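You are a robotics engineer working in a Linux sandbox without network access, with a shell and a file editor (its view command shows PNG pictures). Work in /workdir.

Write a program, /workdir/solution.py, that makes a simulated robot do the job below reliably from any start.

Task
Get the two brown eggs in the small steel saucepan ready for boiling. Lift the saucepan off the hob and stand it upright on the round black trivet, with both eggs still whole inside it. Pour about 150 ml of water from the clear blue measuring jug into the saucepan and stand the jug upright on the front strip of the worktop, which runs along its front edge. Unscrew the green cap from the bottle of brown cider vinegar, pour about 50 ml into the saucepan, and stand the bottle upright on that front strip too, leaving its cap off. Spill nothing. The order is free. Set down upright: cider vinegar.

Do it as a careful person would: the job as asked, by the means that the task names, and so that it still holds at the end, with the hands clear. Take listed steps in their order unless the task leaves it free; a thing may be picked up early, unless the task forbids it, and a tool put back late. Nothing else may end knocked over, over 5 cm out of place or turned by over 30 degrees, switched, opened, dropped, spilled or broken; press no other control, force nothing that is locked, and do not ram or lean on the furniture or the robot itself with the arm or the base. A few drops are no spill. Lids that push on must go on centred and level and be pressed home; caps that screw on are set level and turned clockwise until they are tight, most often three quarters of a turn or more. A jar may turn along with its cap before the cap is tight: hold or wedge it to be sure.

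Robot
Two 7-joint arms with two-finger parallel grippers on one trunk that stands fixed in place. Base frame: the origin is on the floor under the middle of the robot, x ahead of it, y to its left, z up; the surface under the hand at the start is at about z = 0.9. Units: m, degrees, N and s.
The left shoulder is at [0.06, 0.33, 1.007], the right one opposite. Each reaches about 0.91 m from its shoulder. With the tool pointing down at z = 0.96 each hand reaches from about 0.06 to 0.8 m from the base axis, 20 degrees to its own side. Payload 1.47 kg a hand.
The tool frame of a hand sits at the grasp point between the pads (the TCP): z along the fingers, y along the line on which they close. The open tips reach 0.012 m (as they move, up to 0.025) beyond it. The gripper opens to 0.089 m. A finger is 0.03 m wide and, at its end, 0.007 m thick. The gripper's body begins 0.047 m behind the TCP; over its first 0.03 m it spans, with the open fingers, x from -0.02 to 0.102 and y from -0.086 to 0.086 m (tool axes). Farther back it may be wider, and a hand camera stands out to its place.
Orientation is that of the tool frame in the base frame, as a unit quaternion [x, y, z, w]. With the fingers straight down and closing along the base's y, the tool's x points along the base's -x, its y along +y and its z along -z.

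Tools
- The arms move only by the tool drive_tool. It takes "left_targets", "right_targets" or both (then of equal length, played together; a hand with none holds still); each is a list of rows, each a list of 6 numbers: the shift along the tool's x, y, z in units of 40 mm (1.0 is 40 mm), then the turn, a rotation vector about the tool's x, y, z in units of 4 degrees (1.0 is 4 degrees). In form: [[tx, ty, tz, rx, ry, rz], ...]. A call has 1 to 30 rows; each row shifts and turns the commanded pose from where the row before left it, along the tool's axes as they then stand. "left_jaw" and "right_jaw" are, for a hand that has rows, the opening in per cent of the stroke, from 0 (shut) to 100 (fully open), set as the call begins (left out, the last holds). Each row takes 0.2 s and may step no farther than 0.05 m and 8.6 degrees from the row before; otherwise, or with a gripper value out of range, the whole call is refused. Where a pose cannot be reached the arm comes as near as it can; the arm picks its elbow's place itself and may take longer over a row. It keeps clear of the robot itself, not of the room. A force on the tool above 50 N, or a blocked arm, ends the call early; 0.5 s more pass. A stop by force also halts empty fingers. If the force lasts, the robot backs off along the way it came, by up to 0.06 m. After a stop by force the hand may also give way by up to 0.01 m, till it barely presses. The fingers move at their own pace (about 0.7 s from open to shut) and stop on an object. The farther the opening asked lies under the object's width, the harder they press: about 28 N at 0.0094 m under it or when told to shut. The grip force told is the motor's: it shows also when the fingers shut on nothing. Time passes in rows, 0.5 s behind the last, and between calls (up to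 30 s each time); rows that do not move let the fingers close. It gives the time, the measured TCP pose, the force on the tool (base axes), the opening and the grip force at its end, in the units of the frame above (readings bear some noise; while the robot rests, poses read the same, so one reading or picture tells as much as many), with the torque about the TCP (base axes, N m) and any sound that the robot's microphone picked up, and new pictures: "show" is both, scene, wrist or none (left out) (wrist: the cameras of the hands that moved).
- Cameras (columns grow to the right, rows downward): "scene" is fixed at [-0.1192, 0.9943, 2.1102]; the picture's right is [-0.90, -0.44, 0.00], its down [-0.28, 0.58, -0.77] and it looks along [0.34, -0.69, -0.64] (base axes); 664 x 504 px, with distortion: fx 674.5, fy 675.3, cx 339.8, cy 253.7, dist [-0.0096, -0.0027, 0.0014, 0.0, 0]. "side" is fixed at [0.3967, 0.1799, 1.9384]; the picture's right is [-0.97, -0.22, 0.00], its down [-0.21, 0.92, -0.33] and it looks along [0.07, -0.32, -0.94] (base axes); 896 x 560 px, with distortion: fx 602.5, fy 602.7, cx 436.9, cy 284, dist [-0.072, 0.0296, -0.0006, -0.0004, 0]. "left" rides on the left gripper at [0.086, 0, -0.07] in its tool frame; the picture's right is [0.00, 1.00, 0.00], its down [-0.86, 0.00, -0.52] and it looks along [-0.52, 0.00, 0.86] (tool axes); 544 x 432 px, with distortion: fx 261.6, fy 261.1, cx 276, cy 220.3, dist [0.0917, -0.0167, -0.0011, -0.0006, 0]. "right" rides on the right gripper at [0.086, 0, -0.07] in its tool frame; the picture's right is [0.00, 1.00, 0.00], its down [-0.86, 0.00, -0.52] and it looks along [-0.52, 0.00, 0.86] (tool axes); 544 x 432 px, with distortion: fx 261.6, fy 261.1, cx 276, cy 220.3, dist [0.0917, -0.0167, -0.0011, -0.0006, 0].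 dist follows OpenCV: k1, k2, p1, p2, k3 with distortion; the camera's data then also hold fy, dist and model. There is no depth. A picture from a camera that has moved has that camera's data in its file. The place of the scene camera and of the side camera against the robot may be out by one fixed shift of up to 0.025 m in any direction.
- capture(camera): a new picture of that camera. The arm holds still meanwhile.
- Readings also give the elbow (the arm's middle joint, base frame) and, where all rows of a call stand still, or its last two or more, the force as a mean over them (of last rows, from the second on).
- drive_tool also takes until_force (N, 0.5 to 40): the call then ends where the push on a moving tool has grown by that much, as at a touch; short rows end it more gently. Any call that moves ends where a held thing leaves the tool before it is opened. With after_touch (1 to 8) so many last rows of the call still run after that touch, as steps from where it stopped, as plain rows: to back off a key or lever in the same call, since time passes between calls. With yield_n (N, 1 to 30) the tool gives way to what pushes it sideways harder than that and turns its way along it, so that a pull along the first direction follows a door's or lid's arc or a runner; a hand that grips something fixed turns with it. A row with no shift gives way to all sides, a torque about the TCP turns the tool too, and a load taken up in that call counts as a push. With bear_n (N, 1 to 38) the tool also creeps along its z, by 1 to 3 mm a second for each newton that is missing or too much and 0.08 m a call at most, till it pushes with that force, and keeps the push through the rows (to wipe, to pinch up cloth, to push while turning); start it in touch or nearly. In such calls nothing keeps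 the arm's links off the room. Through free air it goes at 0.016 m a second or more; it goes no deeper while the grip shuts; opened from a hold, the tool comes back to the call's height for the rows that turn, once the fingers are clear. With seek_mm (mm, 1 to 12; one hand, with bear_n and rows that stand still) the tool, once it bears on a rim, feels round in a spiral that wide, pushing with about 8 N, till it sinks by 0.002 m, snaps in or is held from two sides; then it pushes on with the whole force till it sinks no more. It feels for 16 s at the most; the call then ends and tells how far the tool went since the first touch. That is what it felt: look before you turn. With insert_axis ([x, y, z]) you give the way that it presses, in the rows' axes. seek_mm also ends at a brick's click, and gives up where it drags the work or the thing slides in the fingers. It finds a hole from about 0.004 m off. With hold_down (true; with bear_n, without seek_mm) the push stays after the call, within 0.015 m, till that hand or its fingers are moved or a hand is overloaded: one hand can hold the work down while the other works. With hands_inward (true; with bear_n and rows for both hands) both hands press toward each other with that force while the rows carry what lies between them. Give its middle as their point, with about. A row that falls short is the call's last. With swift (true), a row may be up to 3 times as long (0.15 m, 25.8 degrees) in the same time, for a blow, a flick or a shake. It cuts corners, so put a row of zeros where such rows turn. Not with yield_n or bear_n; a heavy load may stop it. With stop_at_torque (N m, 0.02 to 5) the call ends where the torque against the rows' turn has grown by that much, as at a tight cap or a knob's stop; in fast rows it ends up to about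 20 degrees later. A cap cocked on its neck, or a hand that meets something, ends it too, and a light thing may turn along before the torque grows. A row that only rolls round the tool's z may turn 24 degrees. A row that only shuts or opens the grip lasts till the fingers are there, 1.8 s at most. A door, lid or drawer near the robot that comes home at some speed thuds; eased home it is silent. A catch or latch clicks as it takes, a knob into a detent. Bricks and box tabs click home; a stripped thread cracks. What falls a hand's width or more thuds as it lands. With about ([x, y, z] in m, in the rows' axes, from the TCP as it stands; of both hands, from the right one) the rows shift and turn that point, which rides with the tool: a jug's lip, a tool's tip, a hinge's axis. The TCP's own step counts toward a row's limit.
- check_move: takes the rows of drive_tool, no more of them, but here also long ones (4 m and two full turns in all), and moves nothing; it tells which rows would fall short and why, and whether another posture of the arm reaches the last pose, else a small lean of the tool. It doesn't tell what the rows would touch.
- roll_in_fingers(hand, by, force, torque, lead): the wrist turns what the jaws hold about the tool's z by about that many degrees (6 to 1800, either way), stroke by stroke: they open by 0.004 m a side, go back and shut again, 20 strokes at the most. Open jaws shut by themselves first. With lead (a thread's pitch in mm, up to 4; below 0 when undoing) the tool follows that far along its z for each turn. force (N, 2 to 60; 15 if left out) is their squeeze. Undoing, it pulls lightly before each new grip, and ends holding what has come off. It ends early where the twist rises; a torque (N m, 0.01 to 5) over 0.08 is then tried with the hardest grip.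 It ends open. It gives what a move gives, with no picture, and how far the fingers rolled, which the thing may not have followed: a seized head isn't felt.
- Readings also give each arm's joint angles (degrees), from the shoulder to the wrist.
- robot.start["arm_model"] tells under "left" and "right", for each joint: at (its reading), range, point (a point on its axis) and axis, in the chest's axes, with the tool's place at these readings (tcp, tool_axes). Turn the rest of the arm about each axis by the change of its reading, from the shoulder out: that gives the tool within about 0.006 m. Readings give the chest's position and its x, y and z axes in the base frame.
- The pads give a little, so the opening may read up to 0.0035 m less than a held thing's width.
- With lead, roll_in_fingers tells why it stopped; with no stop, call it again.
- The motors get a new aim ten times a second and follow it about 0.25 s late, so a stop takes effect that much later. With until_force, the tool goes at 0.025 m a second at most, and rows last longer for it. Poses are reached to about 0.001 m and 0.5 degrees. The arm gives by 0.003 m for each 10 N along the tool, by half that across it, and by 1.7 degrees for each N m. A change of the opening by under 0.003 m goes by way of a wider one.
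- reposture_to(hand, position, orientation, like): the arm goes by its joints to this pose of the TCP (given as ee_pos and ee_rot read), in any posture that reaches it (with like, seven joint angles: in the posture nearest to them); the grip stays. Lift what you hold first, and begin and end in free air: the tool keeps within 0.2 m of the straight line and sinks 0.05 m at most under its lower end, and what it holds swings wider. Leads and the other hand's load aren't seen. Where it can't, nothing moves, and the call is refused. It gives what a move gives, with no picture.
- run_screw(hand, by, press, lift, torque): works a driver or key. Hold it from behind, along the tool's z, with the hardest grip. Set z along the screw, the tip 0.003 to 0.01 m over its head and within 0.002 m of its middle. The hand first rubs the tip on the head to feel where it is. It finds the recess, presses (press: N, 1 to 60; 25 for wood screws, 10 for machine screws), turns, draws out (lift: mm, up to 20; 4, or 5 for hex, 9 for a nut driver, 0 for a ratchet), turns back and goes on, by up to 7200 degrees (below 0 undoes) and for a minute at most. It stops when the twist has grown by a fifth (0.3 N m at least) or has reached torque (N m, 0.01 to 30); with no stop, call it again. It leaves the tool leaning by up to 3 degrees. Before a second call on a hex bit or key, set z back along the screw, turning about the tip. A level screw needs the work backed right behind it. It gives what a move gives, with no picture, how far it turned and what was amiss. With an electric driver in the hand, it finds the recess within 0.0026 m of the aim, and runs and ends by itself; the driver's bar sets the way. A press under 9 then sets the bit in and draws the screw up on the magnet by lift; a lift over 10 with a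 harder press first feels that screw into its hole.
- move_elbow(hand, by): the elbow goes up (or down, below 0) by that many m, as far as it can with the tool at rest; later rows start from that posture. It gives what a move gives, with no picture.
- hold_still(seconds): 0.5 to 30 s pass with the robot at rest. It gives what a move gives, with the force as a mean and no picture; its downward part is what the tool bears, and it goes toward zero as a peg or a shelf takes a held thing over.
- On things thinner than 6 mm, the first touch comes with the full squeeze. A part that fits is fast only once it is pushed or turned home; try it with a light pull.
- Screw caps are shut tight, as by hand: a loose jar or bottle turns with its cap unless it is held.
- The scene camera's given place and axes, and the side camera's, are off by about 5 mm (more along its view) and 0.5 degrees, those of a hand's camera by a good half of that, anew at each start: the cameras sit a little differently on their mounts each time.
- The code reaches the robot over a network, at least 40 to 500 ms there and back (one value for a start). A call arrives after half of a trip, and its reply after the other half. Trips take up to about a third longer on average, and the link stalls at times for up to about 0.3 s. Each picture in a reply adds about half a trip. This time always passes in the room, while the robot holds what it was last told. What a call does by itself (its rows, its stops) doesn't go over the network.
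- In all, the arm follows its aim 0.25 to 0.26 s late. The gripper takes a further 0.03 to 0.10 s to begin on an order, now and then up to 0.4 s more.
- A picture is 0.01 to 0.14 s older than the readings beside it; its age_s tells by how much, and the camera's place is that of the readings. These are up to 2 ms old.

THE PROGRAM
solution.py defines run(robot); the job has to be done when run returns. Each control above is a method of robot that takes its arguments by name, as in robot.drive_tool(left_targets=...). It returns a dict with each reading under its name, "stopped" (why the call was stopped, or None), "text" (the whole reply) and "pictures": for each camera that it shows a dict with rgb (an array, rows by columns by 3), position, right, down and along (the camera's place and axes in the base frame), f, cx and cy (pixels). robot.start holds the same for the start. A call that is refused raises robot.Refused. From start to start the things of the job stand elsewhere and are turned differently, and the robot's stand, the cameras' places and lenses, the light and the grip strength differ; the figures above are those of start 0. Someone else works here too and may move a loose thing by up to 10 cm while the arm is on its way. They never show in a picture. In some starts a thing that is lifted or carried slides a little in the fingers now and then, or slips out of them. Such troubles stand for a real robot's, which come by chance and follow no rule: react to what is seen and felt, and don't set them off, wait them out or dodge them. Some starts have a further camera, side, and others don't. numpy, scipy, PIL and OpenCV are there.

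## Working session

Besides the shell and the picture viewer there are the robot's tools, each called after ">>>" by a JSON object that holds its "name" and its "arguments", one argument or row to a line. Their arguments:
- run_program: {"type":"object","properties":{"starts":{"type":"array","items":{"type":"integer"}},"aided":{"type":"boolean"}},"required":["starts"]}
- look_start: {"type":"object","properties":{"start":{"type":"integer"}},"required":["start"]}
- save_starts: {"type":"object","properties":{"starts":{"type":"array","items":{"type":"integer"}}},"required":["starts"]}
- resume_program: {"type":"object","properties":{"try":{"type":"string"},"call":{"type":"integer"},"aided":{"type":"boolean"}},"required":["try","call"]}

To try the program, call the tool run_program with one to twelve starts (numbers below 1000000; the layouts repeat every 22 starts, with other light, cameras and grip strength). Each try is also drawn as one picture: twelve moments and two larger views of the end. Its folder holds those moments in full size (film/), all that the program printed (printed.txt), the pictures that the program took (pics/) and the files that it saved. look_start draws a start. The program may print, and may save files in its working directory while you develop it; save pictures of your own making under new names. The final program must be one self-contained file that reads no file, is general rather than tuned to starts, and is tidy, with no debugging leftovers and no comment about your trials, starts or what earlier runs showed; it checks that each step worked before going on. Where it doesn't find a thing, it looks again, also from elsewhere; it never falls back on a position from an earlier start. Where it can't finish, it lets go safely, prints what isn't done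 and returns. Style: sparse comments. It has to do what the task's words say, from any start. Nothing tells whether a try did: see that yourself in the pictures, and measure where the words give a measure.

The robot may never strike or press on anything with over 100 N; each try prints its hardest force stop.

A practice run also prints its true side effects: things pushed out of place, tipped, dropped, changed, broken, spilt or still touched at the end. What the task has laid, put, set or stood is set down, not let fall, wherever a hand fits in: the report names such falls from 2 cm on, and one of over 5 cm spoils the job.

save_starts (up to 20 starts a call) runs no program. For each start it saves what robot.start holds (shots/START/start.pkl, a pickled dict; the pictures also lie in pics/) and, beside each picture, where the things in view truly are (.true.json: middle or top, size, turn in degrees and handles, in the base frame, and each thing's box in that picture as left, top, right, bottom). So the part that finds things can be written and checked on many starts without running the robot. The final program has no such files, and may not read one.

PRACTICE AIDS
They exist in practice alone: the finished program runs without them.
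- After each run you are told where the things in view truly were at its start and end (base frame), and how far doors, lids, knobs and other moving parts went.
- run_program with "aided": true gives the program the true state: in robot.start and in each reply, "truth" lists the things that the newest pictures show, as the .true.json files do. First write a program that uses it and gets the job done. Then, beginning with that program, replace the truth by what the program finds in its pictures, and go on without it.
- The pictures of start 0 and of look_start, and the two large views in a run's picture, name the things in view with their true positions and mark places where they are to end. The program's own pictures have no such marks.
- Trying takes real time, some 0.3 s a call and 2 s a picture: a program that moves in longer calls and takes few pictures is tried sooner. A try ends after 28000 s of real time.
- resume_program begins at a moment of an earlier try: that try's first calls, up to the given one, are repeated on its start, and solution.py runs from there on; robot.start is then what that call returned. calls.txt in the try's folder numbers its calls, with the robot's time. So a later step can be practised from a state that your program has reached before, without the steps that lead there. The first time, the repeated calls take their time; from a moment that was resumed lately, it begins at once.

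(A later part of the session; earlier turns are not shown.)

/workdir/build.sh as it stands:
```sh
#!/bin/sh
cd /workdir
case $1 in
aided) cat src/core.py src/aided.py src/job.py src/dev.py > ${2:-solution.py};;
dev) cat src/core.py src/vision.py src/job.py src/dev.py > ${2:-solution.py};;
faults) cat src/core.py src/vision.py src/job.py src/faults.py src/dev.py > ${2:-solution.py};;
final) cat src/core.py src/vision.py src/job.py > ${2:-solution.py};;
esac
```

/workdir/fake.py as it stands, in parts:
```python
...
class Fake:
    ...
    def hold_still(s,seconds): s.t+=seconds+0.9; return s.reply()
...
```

>>> {"name": "run_program", "arguments": {
  "starts": [668,669,670,671,672,673,674,675,676,677,678,679]
}}

```text
start 668: the program ran to its end; ended at 1892 s after 337 calls; force stops 0; side effects: none; picture: runs/011_start668/film.png
truly, at the start (base frame, m): small saucepan middle [0.839, 0.155, 0.996], turned -176.0 degrees; trivet middle [0.546, 0.2, 0.909], turned -174.0 degrees; measuring jug middle [0.486, -0.13, 0.972], turned -63.0 degrees; front worktop strip top [0.485, 0.2, 0.9], turned -90.0 degrees; cider vinegar bottle middle [0.505, 0.414, 1.016], turned 150.0 degrees; lid middle [0.505, 0.414, 1.127], turned 150.0 degrees; back right burner knob middle [0.669, 0.033, 0.916], turned to 0.0 degrees (shut 0.0, open 150.0); front right burner knob middle [0.669, 0.099, 0.916], turned to 0.0 degrees (shut 0.0, open 150.0); middle burner knob middle [0.669, 0.165, 0.916], turned to 0.0 degrees (shut 0.0, open 150.0)
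truly, at the end (base frame, m): small saucepan middle [0.469, 0.18, 0.964], turned -166.0 degrees; trivet middle [0.546, 0.2, 0.909], turned -174.0 degrees; measuring jug middle [0.488, -0.056, 0.972], turned -103.0 degrees; front worktop strip top [0.485, 0.2, 0.9], turned -90.0 degrees; cider vinegar bottle middle [0.484, 0.439, 1.016], turned 146.0 degrees; lid middle [0.485, 0.639, 0.909], turned 101.0 degrees
truly, parts that move: back right burner knob turns from 0 (shut) to 150 (open) degrees: 0 at the start, 0 to 0 on the way, 0 at the end; front right burner knob turns from 0 (shut) to 150 (open) degrees: 0 at the start, 0 to 0 on the way, 0 at the end; middle burner knob turns from 0 (shut) to 150 (open) degrees: 0 at the start, 0 to 0 on the way, 0 at the end; front left burner knob turns from 0 (shut) to 150 (open) degrees: 0 at the start, 0 to 0 on the way, 0 at the end; back left burner knob turns from 0 (shut) to 150 (open) degrees: 0 at the start, 0 to 0 on the way, 0 at the end
Trying again: no clear way for the arm
Trying again: no clear way for the arm
Trying again: the controller broke the call off; the robot may have moved
Poured 148 ml of water.
Poured 49 ml of vinegar.
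The eggs are ready for boiling.

start 669: the program ran to its end; ended at 1423 s after 246 calls; force stops 0; side effects: none; picture: runs/011_start669/film.png
truly, at the start (base frame, m): small saucepan middle [0.739, 0.105, 0.996], turned -176.0 degrees; trivet middle [0.423, 0.144, 0.909], turned -18.0 degrees; measuring jug middle [0.424, -0.157, 0.972], turned 132.0 degrees; front worktop strip top [0.385, 0.15, 0.9], turned -90.0 degrees; cider vinegar bottle middle [0.434, 0.357, 1.016], turned -36.0 degrees; lid middle [0.434, 0.357, 1.127], turned -36.0 degrees; back right burner knob middle [0.569, -0.017, 0.916], turned to 0.0 degrees (shut 0.0, open 150.0); front right burner knob middle [0.569, 0.049, 0.916], turned to 0.0 degrees (shut 0.0, open 150.0); middle burner knob middle [0.569, 0.115, 0.916], turned to 0.0 degrees (shut 0.0, open 150.0); back left burner knob middle [0.569, 0.247, 0.916], turned to 0.0 degrees (shut 0.0, open 150.0); front left burner knob middle [0.569, 0.181, 0.916], turned to 0.0 degrees (shut 0.0, open 150.0)
truly, at the end (base frame, m): small saucepan middle [0.353, 0.097, 0.964], turned -151.0 degrees; trivet middle [0.423, 0.144, 0.909], turned -18.0 degrees; measuring jug middle [0.369, -0.116, 0.972], turned 159.0 degrees; front worktop strip top [0.385, 0.15, 0.9], turned -90.0 degrees; cider vinegar bottle middle [0.383, 0.365, 1.016], turned -54.0 degrees; lid middle [0.385, 0.519, 0.909], turned 172.0 degrees
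truly, parts that move: back right burner knob turns from 0 (shut) to 150 (open) degrees: 0 at the start, 0 to 0 on the way, 0 at the end; front right burner knob turns from 0 (shut) to 150 (open) degrees: 0 at the start, 0 to 0 on the way, 0 at the end; middle burner knob turns from 0 (shut) to 150 (open) degrees: 0 at the start, 0 to 0 on the way, 0 at the end; back left burner knob turns from 0 (shut) to 150 (open) degrees: 0 at the start, 0 to 0 on the way, 0 at the end; front left burner knob turns from 0 (shut) to 150 (open) degrees: 0 at the start, 0 to 0 on the way, 0 at the end; cooker hood high fan button slides from 0 (shut) to 2 (open) mm: -0 at the start, -0 to -0 on the way, -0 at the end; cooker hood low fan button slides from 0 (shut) to 2 (open) mm: -0 at the start, -0 to -0 on the way, -0 at the end; cooker hood light button slides from 0 (shut) to 2 (open) mm: -0 at the start, -0 to -0 on the way, -0 at the end
Trying again: the controller broke the call off; the robot may have moved
Poured 152 ml of water.
Poured 49 ml of vinegar.
The eggs are ready for boiling.

start 670: the program ran to its end; ended at 1286 s after 257 calls; force stops 0; side effects: none; picture: runs/011_start670/film.png
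truly, at the start (base frame, m): small saucepan middle [0.789, -0.044, 0.996], turned -175.0 degrees; trivet middle [0.412, -0.073, 0.909], turned -71.0 degrees; measuring jug middle [0.493, -0.306, 0.972], turned -158.0 degrees; front worktop strip top [0.435, 0.0, 0.9], turned -90.0 degrees; cider vinegar bottle middle [0.461, 0.155, 1.016], turned 65.0 degrees; lid middle [0.461, 0.155, 1.127], turned 65.0 degrees; back right burner knob middle [0.619, -0.167, 0.916], turned to 0.0 degrees (shut 0.0, open 150.0); front right burner knob middle [0.619, -0.101, 0.916], turned to 0.0 degrees (shut 0.0, open 150.0); middle burner knob middle [0.619, -0.035, 0.916], turned to 0.0 degrees (shut 0.0, open 150.0); front left burner knob middle [0.619, 0.031, 0.916], turned to 0.0 degrees (shut 0.0, open 150.0)
truly, at the end (base frame, m): small saucepan middle [0.347, -0.055, 0.964], turned 166.0 degrees; trivet middle [0.412, -0.073, 0.909], turned -71.0 degrees; measuring jug middle [0.443, -0.373, 0.972], turned -59.0 degrees; front worktop strip top [0.435, 0.0, 0.9], turned -90.0 degrees; cider vinegar bottle middle [0.436, 0.165, 1.016], turned 53.0 degrees; lid middle [0.434, 0.401, 0.909], turned -55.0 degrees
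truly, parts that move: back right burner knob turns from 0 (shut) to 150 (open) degrees: 0 at the start, 0 to 0 on the way, 0 at the end; front right burner knob turns from 0 (shut) to 150 (open) degrees: 0 at the start, 0 to 0 on the way, 0 at the end; middle burner knob turns from 0 (shut) to 150 (open) degrees: 0 at the start, 0 to 0 on the way, 0 at the end; front left burner knob turns from 0 (shut) to 150 (open) degrees: 0 at the start, 0 to 0 on the way, 0 at the end; cooker hood light button slides from 0 (shut) to 2 (open) mm: -0 at the start, -0 to -0 on the way, -0 at the end; cooker hood low fan button slides from 0 (shut) to 2 (open) mm: -0 at the start, -0 to -0 on the way, -0 at the end; back left burner knob turns from 0 (shut) to 150 (open) degrees: 0 at the start, 0 to 0 on the way, 0 at the end
Trying again: the controller broke the call off; the robot may have moved
Poured 152 ml of water.
Poured 49 ml of vinegar.
The eggs are ready for boiling.

start 671: the program ran to its end; ended at 1367 s after 256 calls; force stops 0; side effects: none; picture: runs/011_start671/film.png
truly, at the start (base frame, m): small saucepan middle [0.839, -0.095, 0.996], turned -176.0 degrees; trivet middle [0.439, -0.045, 0.909], turned 153.0 degrees; measuring jug middle [0.523, -0.296, 0.972], turned -166.0 degrees; front worktop strip top [0.485, -0.05, 0.9], turned -90.0 degrees; cider vinegar bottle middle [0.533, 0.138, 1.016], turned 22.0 degrees; lid middle [0.533, 0.138, 1.127], turned 22.0 degrees
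truly, at the end (base frame, m): small saucepan middle [0.373, -0.048, 0.964], turned -180.0 degrees; trivet middle [0.439, -0.045, 0.909], turned 153.0 degrees; measuring jug middle [0.493, -0.453, 0.972], turned -56.0 degrees; front worktop strip top [0.485, -0.05, 0.9], turned -90.0 degrees; cider vinegar bottle middle [0.483, 0.157, 1.016], turned 8.0 degrees; lid middle [0.484, 0.358, 0.909], turned -60.0 degrees
truly, parts that move: back right burner knob turns from 0 (shut) to 150 (open) degrees: 0 at the start, 0 to 0 on the way, 0 at the end; front right burner knob turns from 0 (shut) to 150 (open) degrees: 0 at the start, 0 to 0 on the way, 0 at the end; middle burner knob turns from 0 (shut) to 150 (open) degrees: 0 at the start, 0 to 0 on the way, 0 at the end; back left burner knob turns from 0 (shut) to 150 (open) degrees: 0 at the start, 0 to 0 on the way, 0 at the end; front left burner knob turns from 0 (shut) to 150 (open) degrees: 0 at the start, 0 to 0 on the way, 0 at the end
Trying again: the controller broke the call off; the robot may have moved
Poured 148 ml of water.
Poured 51 ml of vinegar.
The eggs are ready for boiling.

start 672: the program ran to its end; ended at 1661 s after 270 calls; force stops 0; side effects: none; picture: runs/011_start672/film.png
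truly, at the start (base frame, m): small saucepan middle [0.738, -0.195, 0.996], turned -176.0 degrees; trivet middle [0.386, -0.099, 0.909], turned 89.0 degrees; measuring jug middle [0.402, -0.467, 0.972], turned 52.0 degrees; front worktop strip top [0.385, -0.15, 0.9], turned -90.0 degrees; cider vinegar bottle middle [0.452, 0.067, 1.016], turned 149.0 degrees; lid middle [0.452, 0.067, 1.127], turned 149.0 degrees; back left burner knob middle [0.569, -0.053, 0.916], turned to 0.0 degrees (shut 0.0, open 150.0); front right burner knob middle [0.569, -0.251, 0.916], turned to 0.0 degrees (shut 0.0, open 150.0); middle burner knob middle [0.569, -0.185, 0.916], turned to 0.0 degrees (shut 0.0, open 150.0)
truly, at the end (base frame, m): small saucepan middle [0.318, -0.086, 0.964], turned 165.0 degrees; trivet middle [0.386, -0.099, 0.909], turned 89.0 degrees; measuring jug middle [0.391, -0.412, 0.972], turned -59.0 degrees; front worktop strip top [0.385, -0.15, 0.9], turned -90.0 degrees; cider vinegar bottle middle [0.381, 0.121, 1.016], turned 145.0 degrees; lid middle [0.383, 0.278, 0.909], turned 60.0 degrees; back right burner knob middle [0.569, -0.317, 0.916], turned to 0.0 degrees (shut 0.0, open 150.0)
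truly, parts that move: back left burner knob turns from 0 (shut) to 150 (open) degrees: 0 at the start, 0 to 0 on the way, 0 at the end; front right burner knob turns from 0 (shut) to 150 (open) degrees: 0 at the start, 0 to 0 on the way, 0 at the end; middle burner knob turns from 0 (shut) to 150 (open) degrees: 0 at the start, 0 to 0 on the way, 0 at the end; back right burner knob turns from 0 (shut) to 150 (open) degrees: 0 at the start, 0 to 0 on the way, 0 at the end; front left burner knob turns from 0 (shut) to 150 (open) degrees: 0 at the start, 0 to 0 on the way, 0 at the end; kitchen timer dial turns from 0 (shut) to 355 (open) degrees: 0 at the start, 0 to 0 on the way, 0 at the end
Trying again: the controller broke the call off; the robot may have moved
Poured 149 ml of water.
Poured 49 ml of vinegar.
The eggs are ready for boiling.

start 673: the program ran to its end; ended at 1629 s after 272 calls; force stops 0; side effects: none; picture: runs/011_start673/film.png
truly, at the start (base frame, m): small saucepan middle [0.739, 0.105, 0.996], turned -176.0 degrees; trivet middle [0.353, 0.156, 0.909], turned 65.0 degrees; measuring jug middle [0.401, -0.168, 0.972], turned 10.0 degrees; front worktop strip top [0.385, 0.15, 0.9], turned -90.0 degrees; cider vinegar bottle middle [0.452, 0.332, 1.016], turned -102.0 degrees; lid middle [0.452, 0.332, 1.127], turned -102.0 degrees; back right burner knob middle [0.569, -0.017, 0.916], turned to 0.0 degrees (shut 0.0, open 150.0); front right burner knob middle [0.569, 0.049, 0.916], turned to 0.0 degrees (shut 0.0, open 150.0); middle burner knob middle [0.569, 0.115, 0.916], turned to 0.0 degrees (shut 0.0, open 150.0); medium burner cap middle [0.7, -0.091, 0.935], turned -90.0 degrees; medium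 burner crown middle [0.7, -0.091, 0.926], turned -90.0 degrees; front left burner knob middle [0.569, 0.181, 0.916], turned to 0.0 degrees (shut 0.0, open 150.0); back left burner knob middle [0.569, 0.247, 0.916], turned to 0.0 degrees (shut 0.0, open 150.0)
truly, at the end (base frame, m): small saucepan middle [0.295, 0.119, 0.964], turned -151.0 degrees; trivet middle [0.353, 0.156, 0.909], turned 65.0 degrees; measuring jug middle [0.394, -0.132, 0.972], turned -44.0 degrees; front worktop strip top [0.385, 0.15, 0.9], turned -90.0 degrees; cider vinegar bottle middle [0.417, 0.36, 1.016], turned -138.0 degrees; lid middle [0.38, 0.519, 0.909], turned 97.0 degrees; striped tea towel middle [0.666, 0.58, 0.911]; back right burner knob middle [0.569, -0.017, 0.916], turned to 0.0 degrees (shut 0.0, open 150.0)
truly, parts that move: back right burner knob turns from 0 (shut) to 150 (open) degrees: 0 at the start, 0 to 0 on the way, 0 at the end; front right burner knob turns from 0 (shut) to 150 (open) degrees: 0 at the start, 0 to 0 on the way, 0 at the end; middle burner knob turns from 0 (shut) to 150 (open) degrees: 0 at the start, 0 to 0 on the way, 0 at the end; front left burner knob turns from 0 (shut) to 150 (open) degrees: 0 at the start, 0 to 0 on the way, 0 at the end; back left burner knob turns from 0 (shut) to 150 (open) degrees: 0 at the start, 0 to 0 on the way, 0 at the end; cooker hood light button slides from 0 (shut) to 2 (open) mm: -0 at the start, -0 to -0 on the way, -0 at the end
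Trying again: the controller broke the call off; the robot may have moved
Poured 149 ml of water.
Poured 51 ml of vinegar.
The eggs are ready for boiling.

start 674: the program ran to its end; ended at 1785 s after 283 calls; force stops 0; side effects: none; picture: runs/011_start674/film.png
truly, at the start (base frame, m): small saucepan middle [0.689, -0.145, 0.996], turned -176.0 degrees; trivet middle [0.285, -0.149, 0.909], turned 100.0 degrees; measuring jug middle [0.374, -0.445, 0.972], turned -113.0 degrees; front worktop strip top [0.335, -0.1, 0.9], turned -90.0 degrees; cider vinegar bottle middle [0.357, 0.062, 1.016], turned 34.0 degrees; lid middle [0.357, 0.062, 1.127], turned 34.0 degrees; back left burner knob middle [0.519, -0.003, 0.916], turned to 0.0 degrees (shut 0.0, open 150.0); front right burner knob middle [0.519, -0.201, 0.916], turned to 0.0 degrees (shut 0.0, open 150.0); middle burner knob middle [0.519, -0.135, 0.916], turned to 0.0 degrees (shut 0.0, open 150.0); back right burner knob middle [0.519, -0.267, 0.916], turned to 0.0 degrees (shut 0.0, open 150.0); front left burner knob middle [0.519, -0.069, 0.916], turned to 0.0 degrees (shut 0.0, open 150.0)
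truly, at the end (base frame, m): small saucepan middle [0.217, -0.107, 0.964], turned 149.0 degrees; trivet middle [0.285, -0.149, 0.909], turned 100.0 degrees; measuring jug middle [0.345, -0.448, 0.972], turned -31.0 degrees; front worktop strip top [0.335, -0.1, 0.9], turned -90.0 degrees; cider vinegar bottle middle [0.332, 0.08, 1.016], turned 21.0 degrees; lid middle [0.331, 0.279, 0.909], turned -74.0 degrees; striped tea towel middle [0.616, 0.33, 0.911]; back left burner knob middle [0.519, -0.003, 0.916], turned to 0.0 degrees (shut 0.0, open 150.0)
truly, parts that move: back left burner knob turns from 0 (shut) to 150 (open) degrees: 0 at the start, 0 to 0 on the way, 0 at the end; front right burner knob turns from 0 (shut) to 150 (open) degrees: 0 at the start, 0 to 0 on the way, 0 at the end; middle burner knob turns from 0 (shut) to 150 (open) degrees: 0 at the start, 0 to 0 on the way, 0 at the end; back right burner knob turns from 0 (shut) to 150 (open) degrees: 0 at the start, 0 to 0 on the way, 0 at the end; front left burner knob turns from 0 (shut) to 150 (open) degrees: 0 at the start, 0 to 0 on the way, 0 at the end; cooker hood light button slides from 0 (shut) to 2 (open) mm: -0 at the start, -0 to -0 on the way, -0 at the end; cooker hood low fan button slides from 0 (shut) to 2 (open) mm: -0 at the start, -0 to -0 on the way, -0 at the end
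Trying again: the controller broke the call off; the robot may have moved
Poured 148 ml of water.
Poured 55 ml of vinegar.
The eggs are ready for boiling.

start 675: the program ran to its end; ended at 1376 s after 255 calls; force stops 0; side effects: none; picture: runs/011_start675/film.png
truly, at the start (base frame, m): small saucepan middle [0.739, -0.095, 0.996], turned -176.0 degrees; trivet middle [0.361, -0.154, 0.909], turned -35.0 degrees; measuring jug middle [0.415, -0.403, 0.972], turned 22.0 degrees; front worktop strip top [0.385, -0.05, 0.9], turned -90.0 degrees; cider vinegar bottle middle [0.443, 0.119, 1.016], turned -33.0 degrees; lid middle [0.443, 0.119, 1.127], turned -33.0 degrees
truly, at the end (base frame, m): small saucepan middle [0.294, -0.111, 0.964], turned 151.0 degrees; trivet middle [0.361, -0.154, 0.909], turned -35.0 degrees; measuring jug middle [0.391, -0.453, 0.972], turned -61.0 degrees; front worktop strip top [0.385, -0.05, 0.9], turned -90.0 degrees; cider vinegar bottle middle [0.384, 0.117, 1.016], turned -38.0 degrees; lid middle [0.384, 0.32, 0.909], turned 26.0 degrees; back left burner knob middle [0.569, 0.047, 0.916], turned to 0.0 degrees (shut 0.0, open 150.0); small burner cap middle [0.699, 0.118, 0.935], turned -90.0 degrees; small burner crown middle [0.699, 0.118, 0.926], turned -90.0 degrees; front left burner knob middle [0.569, -0.019, 0.916], turned to 0.0 degrees (shut 0.0, open 150.0)
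truly, parts that move: back right burner knob turns from 0 (shut) to 150 (open) degrees: 0 at the start, 0 to 0 on the way, 0 at the end; front right burner knob turns from 0 (shut) to 150 (open) degrees: 0 at the start, 0 to 0 on the way, 0 at the end; middle burner knob turns from 0 (shut) to 150 (open) degrees: 0 at the start, 0 to 0 on the way, 0 at the end; front left burner knob turns from 0 (shut) to 150 (open) degrees: 0 at the start, 0 to 0 on the way, 0 at the end; back left burner knob turns from 0 (shut) to 150 (open) degrees: 0 at the start, 0 to 0 on the way, 0 at the end
Trying again: the controller broke the call off; the robot may have moved
Poured 148 ml of water.
Poured 47 ml of vinegar.
The eggs are ready for boiling.

start 676: the program ran to its end; ended at 1771 s after 290 calls; force stops 0; side effects: none; picture: runs/011_start676/film.png
truly, at the start (base frame, m): small saucepan middle [0.839, 0.105, 0.996], turned -176.0 degrees; trivet middle [0.438, 0.147, 0.909], turned 95.0 degrees; measuring jug middle [0.538, -0.133, 0.972], turned -11.0 degrees; front worktop strip top [0.485, 0.15, 0.9], turned -90.0 degrees; cider vinegar bottle middle [0.552, 0.317, 1.016], turned -46.0 degrees; lid middle [0.552, 0.317, 1.127], turned -46.0 degrees
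truly, at the end (base frame, m): small saucepan middle [0.369, 0.109, 0.964], turned -150.0 degrees; trivet middle [0.438, 0.147, 0.909], turned 95.0 degrees; measuring jug middle [0.497, -0.149, 0.972], turned 34.0 degrees; front worktop strip top [0.485, 0.15, 0.9], turned -90.0 degrees; cider vinegar bottle middle [0.484, 0.362, 1.016], turned -81.0 degrees; lid middle [0.485, 0.481, 0.909], turned 171.0 degrees
truly, parts that move: back left burner knob turns from 0 (shut) to 150 (open) degrees: 0 at the start, 0 to 0 on the way, 0 at the end; front left burner knob turns from 0 (shut) to 150 (open) degrees: 0 at the start, 0 to 0 on the way, 0 at the end; middle burner knob turns from 0 (shut) to 150 (open) degrees: 0 at the start, 0 to 0 on the way, 0 at the end; front right burner knob turns from 0 (shut) to 150 (open) degrees: 0 at the start, 0 to 0 on the way, 0 at the end; back right burner knob turns from 0 (shut) to 150 (open) degrees: 0 at the start, 0 to 0 on the way, 0 at the end
Trying again: the controller broke the call off; the robot may have moved
Poured 149 ml of water.
Poured 47 ml of vinegar.
The eggs are ready for boiling.

start 677: the program ran to its end; ended at 1698 s after 290 calls; force stops 0; side effects: none; picture: runs/011_start677/film.png
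truly, at the start (base frame, m): small saucepan middle [0.839, 0.105, 0.996], turned -176.0 degrees; trivet middle [0.542, 0.046, 0.909], turned 89.0 degrees; measuring jug middle [0.538, -0.196, 0.972], turned 61.0 degrees; front worktop strip top [0.485, 0.15, 0.9], turned -90.0 degrees; cider vinegar bottle middle [0.508, 0.357, 1.016], turned 146.0 degrees; lid middle [0.508, 0.357, 1.127], turned 146.0 degrees; back right burner knob middle [0.669, -0.017, 0.916], turned to 0.0 degrees (shut 0.0, open 150.0); front right burner knob middle [0.669, 0.049, 0.916], turned to 0.0 degrees (shut 0.0, open 150.0); middle burner knob middle [0.669, 0.115, 0.916], turned to 0.0 degrees (shut 0.0, open 150.0)
truly, at the end (base frame, m): small saucepan middle [0.462, 0.026, 0.964], turned -164.0 degrees; trivet middle [0.542, 0.046, 0.909], turned 89.0 degrees; measuring jug middle [0.492, -0.413, 0.972], turned -61.0 degrees; front worktop strip top [0.485, 0.15, 0.9], turned -90.0 degrees; cider vinegar bottle middle [0.485, 0.365, 1.016], turned 149.0 degrees; lid middle [0.487, 0.519, 0.909], turned -52.0 degrees
truly, parts that move: back right burner knob turns from 0 (shut) to 150 (open) degrees: 0 at the start, 0 to 0 on the way, 0 at the end; front right burner knob turns from 0 (shut) to 150 (open) degrees: 0 at the start, 0 to 0 on the way, 0 at the end; middle burner knob turns from 0 (shut) to 150 (open) degrees: 0 at the start, 0 to 0 on the way, 0 at the end; back left burner knob turns from 0 (shut) to 150 (open) degrees: 0 at the start, 0 to 0 on the way, 0 at the end; front left burner knob turns from 0 (shut) to 150 (open) degrees: 0 at the start, 0 to 0 on the way, 0 at the end
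Trying again: the controller broke the call off; the robot may have moved
Poured 151 ml of water.
Poured 52 ml of vinegar.
The eggs are ready for boiling.

start 678: the program ran to its end; ended at 1748 s after 282 calls; force stops 0; side effects: none; picture: runs/011_start678/film.png
truly, at the start (base frame, m): small saucepan middle [0.839, 0.105, 0.996], turned -176.0 degrees; trivet middle [0.452, 0.062, 0.909], turned 133.0 degrees; measuring jug middle [0.51, -0.195, 0.972], turned -90.0 degrees; front worktop strip top [0.485, 0.15, 0.9], turned -90.0 degrees; cider vinegar bottle middle [0.497, 0.315, 1.016], turned 15.0 degrees; lid middle [0.497, 0.315, 1.127], turned 15.0 degrees
truly, at the end (base frame, m): small saucepan middle [0.378, 0.043, 0.964], turned -165.0 degrees; trivet middle [0.452, 0.062, 0.909], turned 133.0 degrees; measuring jug middle [0.493, -0.293, 0.972], turned -57.0 degrees; front worktop strip top [0.485, 0.15, 0.9], turned -90.0 degrees; cider vinegar bottle middle [0.482, 0.278, 1.016], turned -13.0 degrees; lid middle [0.48, 0.52, 0.909], turned -19.0 degrees
truly, parts that move: back left burner knob turns from 0 (shut) to 150 (open) degrees: 0 at the start, 0 to 0 on the way, 0 at the end; front left burner knob turns from 0 (shut) to 150 (open) degrees: 0 at the start, 0 to 0 on the way, 0 at the end; middle burner knob turns from 0 (shut) to 150 (open) degrees: 0 at the start, 0 to 0 on the way, 0 at the end; front right burner knob turns from 0 (shut) to 150 (open) degrees: 0 at the start, 0 to 0 on the way, 0 at the end; back right burner knob turns from 0 (shut) to 150 (open) degrees: 0 at the start, 0 to 0 on the way, 0 at the end
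Trying again: the controller broke the call off; the robot may have moved
Poured 153 ml of water.
Poured 47 ml of vinegar.
The eggs are ready for boiling.

start 679: the program ran to its end; ended at 1483 s after 262 calls; force stops 0; side effects: none; picture: runs/011_start679/film.png
truly, at the start (base frame, m): small saucepan middle [0.689, -0.145, 0.996], turned -176.0 degrees; trivet middle [0.364, -0.127, 0.909], turned -84.0 degrees; measuring jug middle [0.378, -0.436, 0.972], turned -163.0 degrees; front worktop strip top [0.335, -0.1, 0.9], turned -90.0 degrees; cider vinegar bottle middle [0.398, 0.049, 1.016], turned 61.0 degrees; lid middle [0.398, 0.049, 1.127], turned 61.0 degrees; back left burner knob middle [0.519, -0.003, 0.916], turned to 0.0 degrees (shut 0.0, open 150.0); front left burner knob middle [0.519, -0.069, 0.916], turned to 0.0 degrees (shut 0.0, open 150.0)
truly, at the end (base frame, m): small saucepan middle [0.287, -0.109, 0.964], turned 165.0 degrees; trivet middle [0.364, -0.127, 0.909], turned -84.0 degrees; measuring jug middle [0.339, -0.413, 0.972], turned -58.0 degrees; front worktop strip top [0.335, -0.1, 0.9], turned -90.0 degrees; cider vinegar bottle middle [0.328, 0.08, 1.016], turned 64.0 degrees; lid middle [0.328, 0.199, 0.909], turned 139.0 degrees; striped tea towel middle [0.616, 0.33, 0.911]; small burner cap middle [0.649, 0.068, 0.935], turned -90.0 degrees; back left burner knob middle [0.519, -0.003, 0.916], turned to 0.0 degrees (shut 0.0, open 150.0); small burner crown middle [0.649, 0.068, 0.926], turned -90.0 degrees
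truly, parts that move: back left burner knob turns from 0 (shut) to 150 (open) degrees: 0 at the start, 0 to 0 on the way, 0 at the end; front left burner knob turns from 0 (shut) to 150 (open) degrees: 0 at the start, 0 to 0 on the way, 0 at the end; front right burner knob turns from 0 (shut) to 150 (open) degrees: 0 at the start, 0 to 0 on the way, 0 at the end; back right burner knob turns from 0 (shut) to 150 (open) degrees: 0 at the start, 0 to 0 on the way, 0 at the end; middle burner knob turns from 0 (shut) to 150 (open) degrees: 0 at the start, 0 to 0 on the way, 0 at the end; cooker hood light button slides from 0 (shut) to 2 (open) mm: -0 at the start, -0 to -0 on the way, -0 at the end; cooker hood low fan button slides from 0 (shut) to 2 (open) mm: -0 at the start, -0 to -0 on the way, -0 at the end; cooker hood high fan button slides from 0 (shut) to 2 (open) mm: -0 at the start, -0 to -0 on the way, -0 at the end
Trying again: the controller broke the call off; the robot may have moved
Poured 147 ml of water.
Poured 48 ml of vinegar.
The eggs are ready for boiling.
```

```bash
cd /workdir; md5sum solution.py tmp/final_v11.py; ls runs/011_start669; head -5 runs/011_start669/calls.txt | cut -c1-250; grep -il "refus\|broke" runs/011_*/calls.txt | wc -l; grep -n -i -B2 -A3 "refus\|broke" runs/011_start669/calls.txt | cut -c1-250 | head -20; cat tmp/rnd_*.txt | wc -l; grep -hE "UNDONE|BAD|no clear|no free" tmp/rnd_*.txt | cut -c1-420
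```

```text
95fd6173ec1bfed5b2ae38ff6e059136  solution.py
95fd6173ec1bfed5b2ae38ff6e059136  tmp/final_v11.py
calls.txt
film
film.png
pics
printed.txt
solution.py
1 6.1 s drive_tool
2 6.5 s capture
3 8.6 s drive_tool
4 9.0 s capture
5 15.5 s drive_tool
0
100
1007 (0.22, 0.14) UNDONE ['pour the vinegar', 'stand the bottle on the strip'] sim 490 cpu 352 r:bottle h92 >None c1.6 | l:cap h10 >None c1.6 | r:pan h4 >210 c1.5 | r:jug36 h111 >60 c4.7 | !Poured 150 ml of water. | (r 6.1 ) | [home r [ 177.   36. -174.  113.   22.   70.    8.]] | !no clear way for the arm []
```

```bash
cd /workdir && cut -c1-110 runs/011_start669/calls.txt | sed -n 1,175p
```

```text
1 6.1 s drive_tool
2 6.5 s capture
3 8.6 s drive_tool
4 9.0 s capture
5 15.5 s drive_tool
6 15.9 s capture
7 17.8 s drive_tool
8 18.2 s capture
9 37.8 s drive_tool
10 39.0 s move_elbow
11 42.1 s drive_tool
12 43.6 s move_elbow
13 50.8 s drive_tool
14 51.2 s capture
15 53.7 s drive_tool
16 54.1 s capture
17 56.2 s drive_tool
18 60.8 s drive_tool
19 62.7 s drive_tool
20 66.2 s drive_tool
21 66.6 s capture
22 70.5 s drive_tool
23 70.9 s capture
24 72.8 s drive_tool
25 74.9 s drive_tool
26 97.2 s roll_in_fingers
27 99.5 s drive_tool
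28 100.8 s drive_tool
29 103.1 s drive_tool
30 104.8 s drive_tool
31 109.7 s drive_tool
32 111.0 s move_elbow
33 119.3 s drive_tool
34 122.6 s drive_tool
35 123.9 s drive_tool
36 125.4 s drive_tool
37 126.7 s drive_tool
38 127.1 s capture
39 131.6 s drive_tool
40 133.2 s move_elbow
41 139.3 s drive_tool
42 139.7 s capture
43 142.0 s drive_tool
44 142.4 s capture
45 144.4 s drive_tool
46 147.1 s drive_tool
47 148.6 s drive_tool
48 150.7 s drive_tool
49 152.6 s hold_still
50 153.0 s capture
51 158.6 s drive_tool
52 159.0 s capture
53 162.8 s drive_tool
54 164.1 s drive_tool
55 165.7 s drive_tool
56 166.9 s drive_tool
57 167.4 s capture
58 172.4 s drive_tool
59 174.4 s move_elbow
60 188.3 s drive_tool
61 188.7 s capture
62 190.9 s drive_tool
63 191.3 s capture
64 193.6 s drive_tool
65 197.2 s drive_tool
66 199.2 s drive_tool
67 201.5 s drive_tool
68 203.4 s hold_still
69 209.2 s hold_still
70 209.6 s capture
71 215.9 s drive_tool
72 221.8 s hold_still
73 252.7 s hold_still
74 283.6 s hold_still
75 284.0 s capture
76 290.3 s drive_tool
77 295.2 s hold_still
78 298.9 s drive_tool
79 309.8 s hold_still
80 312.4 s drive_tool
81 317.2 s hold_still
82 321.5 s drive_tool
83 334.5 s drive_tool
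84 337.4 s hold_still
85 338.9 s drive_tool
86 341.8 s hold_still
87 347.4 s drive_tool
88 350.7 s drive_tool
89 352.0 s drive_tool
90 353.9 s drive_tool
91 355.1 s drive_tool
92 355.5 s capture
93 361.2 s drive_tool
94 362.7 s move_elbow
95 364.6 s drive_tool
96 365.0 s capture
97 366.9 s drive_tool
98 367.3 s capture
99 370.2 s drive_tool
100 370.7 s capture
101 372.6 s drive_tool
102 372.9 s capture
103 387.4 s drive_tool
104 388.5 s move_elbow
105 391.6 s drive_tool
106 392.8 s move_elbow
107 404.2 s drive_tool
108 404.6 s capture
109 407.2 s drive_tool
110 407.6 s capture
111 409.7 s drive_tool
112 413.3 s drive_tool
113 415.3 s drive_tool
114 417.5 s drive_tool
115 419.4 s hold_still
116 425.2 s hold_still
117 425.6 s capture
118 430.9 s drive_tool
119 436.8 s hold_still
120 437.2 s capture
121 443.9 s drive_tool
122 448.8 s hold_still
123 464.7 s hold_still
124 467.6 s drive_tool
125 478.5 s hold_still
126 481.0 s drive_tool
127 485.9 s hold_still
128 501.8 s hold_still
129 505.3 s drive_tool
130 516.2 s hold_still
131 518.9 s drive_tool
132 523.8 s hold_still
133 539.7 s hold_still
134 543.4 s drive_tool
135 554.3 s hold_still
136 556.8 s drive_tool
137 561.7 s hold_still
138 577.6 s hold_still
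139 580.9 s drive_tool
140 591.3 s hold_still
141 593.8 s drive_tool
142 598.7 s hold_still
143 614.6 s hold_still
144 645.5 s hold_still
145 650.8 s drive_tool
146 666.7 s hold_still
147 672.8 s drive_tool
148 676.0 s drive_tool
149 677.5 s drive_tool
150 679.4 s drive_tool
151 680.8 s drive_tool
152 681.1 s capture
153 687.1 s drive_tool
154 688.3 s move_elbow
155 703.5 s drive_tool
156 703.9 s capture
157 706.1 s drive_tool
158 706.5 s capture
159 708.5 s drive_tool
160 713.0 s drive_tool
161 715.0 s drive_tool
162 716.9 s drive_tool
163 718.8 s hold_still
164 724.7 s hold_still
165 725.1 s capture
166 729.3 s drive_tool
167 735.3 s hold_still
168 766.2 s hold_still
169 797.1 s hold_still
170 828.0 s hold_still
171 828.4 s capture
172 836.0 s drive_tool
173 840.9 s hold_still
174 856.8 s hold_still
175 858.5 s drive_tool
```

```bash
cd /workdir && python - <<'E'
import glob,os,time
for d in sorted(glob.glob('runs/011_*')):
    C=[l.split() for l in open(d+'/calls.txt')]; C=[(int(c[0]),float(c[1]),c[3]) for c in C]
    ch={'drive_tool':'d','capture':'c','hold_still':'h','move_elbow':'e','roll_in_fingers':'R'}
    s=''.join(ch[c[2]] for c in C)
    import re
    sv=[m.start() for m in re.finditer('dcdcdcdcdede',s)]
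    print(d[-3:],'surveys at calls',[(i+1,C[i][1]) for i in sv])
    i=sv[-2]; print('    ',' '.join(f'{ch[c[2]]}{c[1]-p[1]:.0f}' for p,c in zip(C[max(i-30,0):i],C[max(i-30,0)+1:i+1])))
E
ls -l --time-style=full-iso runs/011_start669/pics | head -8; ls -l --time-style=full-iso runs/011_start669; grep -l "broke" runs/*/printed.txt | wc -l; grep -l "broke\|refused" runs/*/log.jsonl
```

```text
668 surveys at calls [(1, 5.9), (87, 262.2), (103, 311.6), (152, 495.5), (325, 1859.0)]
     c0 d2 d1 d3 d1 d2 h2 h6 c0 d3 h6 h30 h30 c0 d6 h5 d3 d14 h3 d1 h3 d4 d1 d1 d2 d2 c0 d3 e1 d2
669 surveys at calls [(1, 6.1), (95, 364.6), (234, 1392.3)]
     d2 d2 h2 h6 c0 d6 h6 h31 h31 c0 d6 h5 d4 h11 d3 h5 d4 d13 h3 d2 h3 d6 d3 d1 d2 d1 c0 d6 e2 d2
670 surveys at calls [(1, 5.9), (96, 322.7), (245, 1257.9)]
     d2 d2 h2 h6 c0 d6 h6 h31 h30 c0 d6 h5 d3 h10 d2 h5 d4 d13 h2 d1 h2 d3 d3 d1 d2 d1 c0 d3 e1 d3
671 surveys at calls [(1, 6.0), (97, 327.3), (244, 1339.8)]
     d2 d2 h2 h6 c0 d6 h6 h30 h31 c0 d6 h5 d3 h11 d2 h5 d4 d14 h3 d1 h3 d4 d3 d1 d2 d1 c0 d3 e1 d2
672 surveys at calls [(1, 6.1), (95, 352.2), (258, 1626.3)]
     d2 d2 h2 h6 c0 d7 h6 h31 h31 c0 d6 h5 d4 h11 d2 h5 d4 d14 h3 d2 h3 d4 d2 d1 d2 d1 c0 d3 e2 d2
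673 surveys at calls [(1, 6.1), (97, 349.1), (260, 1593.1)]
     d2 d2 h2 h6 c0 d4 h6 h31 h31 c0 d6 h5 d4 h11 d2 h5 d4 d13 h3 d1 h3 d4 d3 d1 d2 d1 c0 d4 e1 d2
674 surveys at calls [(1, 6.0), (95, 327.5), (271, 1750.4)]
     d2 d2 h2 h6 c0 d4 h6 h31 h31 c0 d6 h5 d4 h11 d2 h5 d4 d14 h3 d1 h3 d4 d3 d1 d2 d1 c0 d3 e2 d3
675 surveys at calls [(1, 6.0), (95, 336.9), (243, 1348.2)]
     d2 d2 h2 h6 c0 d5 h6 h31 h30 c0 d6 h5 d3 h11 d2 h4 d4 d14 h3 d1 h2 d4 d3 d1 d2 d1 c0 d3 e1 d3
676 surveys at calls [(1, 6.0), (102, 349.6), (278, 1734.9)]
     d2 d2 h2 h6 c0 d3 h6 h31 h31 c0 d7 h5 d3 h11 d2 h5 d4 d14 h3 d1 h3 d4 d3 d1 d2 d1 c0 d4 e1 d2
677 surveys at calls [(1, 6.0), (112, 412.3), (278, 1664.3)]
     d2 d2 h2 h6 c0 d4 h6 h31 h31 c0 d6 h5 d4 h11 d2 h5 d4 d16 h3 d2 h3 d5 d3 d1 d2 d1 c0 d4 e1 d2
678 surveys at calls [(1, 5.9), (96, 353.2), (270, 1715.5)]
     d2 d2 h2 h6 c0 d3 h6 h31 h31 c0 d6 h5 d4 h11 d2 h5 d4 d14 h3 d1 h3 d4 d3 d1 d2 d1 c0 d3 e1 d2
679 surveys at calls [(1, 6.0), (96, 357.3), (250, 1450.8)]
     d2 d2 h2 h6 c0 d6 h6 h31 h31 c0 d6 h5 d3 h11 d2 h5 d4 d14 h3 d1 h3 d5 d3 d1 d2 d1 c0 d3 e1 d3
total 12808
-rw-r--r-- 1 agent agent    277 1970-01-01 00:00:00.000000000 +0000 000_left.json
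-rw-r--r-- 1 agent agent 312664 1970-01-01 00:00:00.000000000 +0000 000_left.png
-rw-r--r-- 1 agent agent    276 1970-01-01 00:00:00.000000000 +0000 000_right.json
-rw-r--r-- 1 agent agent 295662 1970-01-01 00:00:00.000000000 +0000 000_right.png
-rw-r--r-- 1 agent agent    275 1970-01-01 00:00:00.000000000 +0000 000_scene.json
-rw-r--r-- 1 agent agent 488716 1970-01-01 00:00:00.000000000 +0000 000_scene.png
-rw-r--r-- 1 agent agent    275 1970-01-01 00:00:00.000000000 +0000 000_side.json
total 1624
-rw-r--r-- 1 agent agent    5436 1970-01-01 00:00:00.000000000 +0000 calls.txt
drwxr-xr-x 2 agent agent    4096 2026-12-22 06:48:47.490025422 +0000 film
-rw-r--r-- 1 agent agent 1570290 1970-01-01 00:00:00.000000000 +0000 film.png
drwxr-xr-x 2 agent agent    4096 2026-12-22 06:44:40.487950419 +0000 pics
-rw-r--r-- 1 agent agent     155 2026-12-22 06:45:54.870019473 +0000 printed.txt
-rw-r--r-- 1 agent agent   66274 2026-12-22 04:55:22.538933595 +0000 solution.py
12
runs/006_start114/log.jsonl
runs/006_start124/log.jsonl
```

```bash
cd /workdir
grep -h '"refused"' runs/006_start114/log.jsonl runs/006_start124/log.jsonl | cut -c1-250 | head -3
cat > solution.py <<'E'
def run(robot):
    print("start", robot.start["time"])
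    for seconds in (10, 0.5, 10):
        try:
            r = robot.hold_still(seconds=seconds)
            print(seconds, r["time"], r["left_mean force"], r["right_mean force"], r["stopped"], r["text"][-160:].replace("\n", " | "))
        except robot.Refused as e:
            print(seconds, "refused", repr(e))
E
```

```text
{"n": 5, "note": {"refused": "reposture_to", "why": "it found no way there; nothing moved", "args": {"hand": "left", "position": [0.2928290876612558, 0.14323738717108192, 1.3137432685279182], "like": [15.587159282489331, -47.24434781039402, 7.9042658
{"n": 5, "note": {"refused": "reposture_to", "why": "it found no way there; nothing moved", "args": {"hand": "left", "position": [0.30768514158016813, 0.15011081112323765, 1.3085293882410074], "like": [19.298755753855694, -45.76935295918051, 6.668126
{"n": 5, "note": {"refused": "reposture_to", "why": "it found no way there; nothing moved", "args": {"hand": "left", "position": [0.31593020585173714, 0.15553816960986006, 1.30573619352579], "like": [21.38187865178522, -45.02866979059385, 5.797367306
```

>>> {"name": "resume_program", "arguments": {
  "try": "011_start669",
  "call": 82
}}

```text
start 669: the program ran to its end; ended at 345 s after 3 calls; force stops 0; side effects: jug tipped; jug is still touched; picture: runs/012_start669/film.png
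truly, at the start (base frame, m): small saucepan middle [0.739, 0.105, 0.996], turned -176.0 degrees; trivet middle [0.423, 0.144, 0.909], turned -18.0 degrees; measuring jug middle [0.424, -0.157, 0.972], turned 132.0 degrees; front worktop strip top [0.385, 0.15, 0.9], turned -90.0 degrees; cider vinegar bottle middle [0.434, 0.357, 1.016], turned -36.0 degrees; lid middle [0.434, 0.357, 1.127], turned -36.0 degrees; back right burner knob middle [0.569, -0.017, 0.916], turned to 0.0 degrees (shut 0.0, open 150.0); front right burner knob middle [0.569, 0.049, 0.916], turned to 0.0 degrees (shut 0.0, open 150.0); middle burner knob middle [0.569, 0.115, 0.916], turned to 0.0 degrees (shut 0.0, open 150.0); back left burner knob middle [0.569, 0.247, 0.916], turned to 0.0 degrees (shut 0.0, open 150.0); front left burner knob middle [0.569, 0.181, 0.916], turned to 0.0 degrees (shut 0.0, open 150.0)
truly, at the end (base frame, m): small saucepan middle [0.352, 0.095, 0.964], turned -148.0 degrees; trivet middle [0.423, 0.144, 0.909], turned -18.0 degrees; measuring jug middle [0.351, 0.025, 1.086], turned -128.0 degrees; front worktop strip top [0.385, 0.15, 0.9], turned -90.0 degrees; cider vinegar bottle middle [0.435, 0.357, 1.016], turned -37.0 degrees; egg middle [0.44, 0.1, 0.943], turned 116.0 degrees; egg middle [0.414, 0.178, 0.943], turned 114.0 degrees; front right burner knob middle [0.569, 0.049, 0.916], turned to 0.0 degrees (shut 0.0, open 150.0); back right burner knob middle [0.569, -0.017, 0.916], turned to 0.0 degrees (shut 0.0, open 150.0); middle burner knob middle [0.569, 0.115, 0.916], turned to 0.0 degrees (shut 0.0, open 150.0); front left burner knob middle [0.569, 0.181, 0.916], turned to 0.0 degrees (shut 0.0, open 150.0); back left burner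 knob middle [0.569, 0.247, 0.916], turned to 0.0 degrees (shut 0.0, open 150.0); medium burner cap middle [0.7, -0.091, 0.935], turned -90.0 degrees; medium burner crown middle [0.7, -0.091, 0.926], turned -90.0 degrees; top wide unit pan drawer middle [0.586, 0.015, 0.775], slid to 0.0 (shut 0.0, open 0.66)
truly, parts that move: back right burner knob turns from 0 (shut) to 150 (open) degrees: 0 at the start, 0 to 0 on the way, 0 at the end; front right burner knob turns from 0 (shut) to 150 (open) degrees: 0 at the start, 0 to 0 on the way, 0 at the end; middle burner knob turns from 0 (shut) to 150 (open) degrees: 0 at the start, 0 to 0 on the way, 0 at the end; back left burner knob turns from 0 (shut) to 150 (open) degrees: 0 at the start, 0 to 0 on the way, 0 at the end; front left burner knob turns from 0 (shut) to 150 (open) degrees: 0 at the start, 0 to 0 on the way, 0 at the end; cooker hood high fan button slides from 0 (shut) to 2 (open) mm: -0 at the start, -0 to -0 on the way, -0 at the end; cooker hood low fan button slides from 0 (shut) to 2 (open) mm: -0 at the start, -0 to -0 on the way, -0 at the end; cooker hood light button slides from 0 (shut) to 2 (open) mm: -0 at the start, -0 to -0 on the way, -0 at the end
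start 322.0
10 332.8 [0.0, 0.03, -3.13] [0.0, -0.06, 0.01] None  13.3, 73.1, 15.1] | right_elbow: [-0.1135, -0.3611, 1.2483] | chest position: [-0.0001, 0.0, 1.007] | chest axes: [[1.0, 0.0, 0.0], [0.0, 1.0, 0.0], [0.0, 0.0, 1.0]]
0.5 334.2 [-0.04, 0.23, -2.87] [0.2, 0.13, 0.05] None  13.3, 73.1, 15.1] | right_elbow: [-0.1135, -0.3611, 1.2483] | chest position: [-0.0001, 0.0, 1.007] | chest axes: [[1.0, 0.0, 0.0], [0.0, 1.0, 0.0], [0.0, 0.0, 1.0]]
10 345.1 [-0.05, -0.01, -3.05] [-0.07, -0.01, 0.02] None  13.3, 73.1, 15.1] | right_elbow: [-0.1135, -0.3611, 1.2483] | chest position: [-0.0001, 0.0, 1.007] | chest axes: [[1.0, 0.0, 0.0], [0.0, 1.0, 0.0], [0.0, 0.0, 1.0]]
```

```bash
cd /workdir && ./build.sh final && md5sum solution.py && python - <<'E'
import json
for run in('010_start442','010_start461'):
    L=[json.loads(l) for l in open(f'runs/{run}/log.jsonl')]; L=[e for e in L if 'reply' in e and 'time' in e['reply']]
    k=[i for i,e in enumerate(L) if 'dose' in e['stack']][0]
    print(run,' '.join(f"{b['call'][0]}{b['reply']['time']-a['reply']['time']:.0f}s/{b['real']-a['real']}r" for a,b in zip(L[k-4:k+14],L[k-3:k+15])))
E
sed -n 55,106p runs/011_start668/calls.txt | awk '{printf "%s:%s%s ", $1, substr($4,1,1), $2}'; echo; ls runs/011_start668/pics | grep png | tr '\n' ' ' | cut -c1-900
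```

```text
95fd6173ec1bfed5b2ae38ff6e059136  solution.py
010_start442 h6s/13r h31s/64r h30s/62r d6s/31r h5s/19r d3s/35r h11s/37r d2s/15r h5s/13r d4s/97r h11s/237r d2s/47r h5s/20r h16s/46r d3s/52r h10s/158r d2s/21r h5s/21r
010_start461 h6s/12r h31s/73r h30s/72r d6s/45r h5s/26r d3s/54r h10s/36r d2s/18r h4s/13r d4s/69r h11s/185r d2s/24r h5s/18r h16s/44r d3s/30r h10s/199r d2s/33r h5s/20r
55:d159.2 56:d160.2 57:c160.2 58:d165.2 59:m167.0 60:d199.1 61:c199.1 62:d201.1 63:c201.1 64:d202.9 65:d203.6 66:d207.0 67:d208.6 68:d210.4 69:h211.9 70:d215.4 71:d218.5 72:d219.4 73:d221.0 74:d221.9 75:c222.0 76:d225.5 77:m226.4 78:d239.1 79:c239.2 80:d241.6 81:c241.7 82:d244.0 83:d248.8 84:c248.9 85:d257.2 86:c257.2 87:d262.2 88:c262.3 89:d263.8 90:c263.9 91:d266.1 92:c266.1 93:d267.7 94:c267.9 95:d283.1 96:m284.1 97:d287.0 98:m288.6 99:d298.0 100:c298.0 101:d306.3 102:c306.3 103:d311.6 104:c311.7 105:d313.2 106:c313.3 
000_left.png 000_right.png 000_scene.png 000_side.png 003_right.png 005_right.png 008_left.png 010_left.png 019_right.png 021_right.png 027_left.png 030_left.png 048_left.png 054_left.png 056_left.png 063_right.png 066_right.png 072_left.png 077_right.png 079_right.png 093_right.png 098_right.png 100_right.png 103_right.png 106_left.png 108_right.png 110_right.png 112_left.png 114_left.png 122_right.png 124_left.png 126_right.png 128_right.png 131_left.png 133_left.png 140_right.png 142_right.png 146_right.png 148_right.png 157_left.png 164_left.png 179_right.png 183_right.png 185_right.png 188_left.png 190_left.png 197_right.png 199_right.png 202_right.png 204_right.png 211_left.png 215_left.png 259_right.png 264_left.png 266_left.png 273_right.png 281_right.png 374_left.png 378_right.png 380_right.png 382_left.png 384_left.png 
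```

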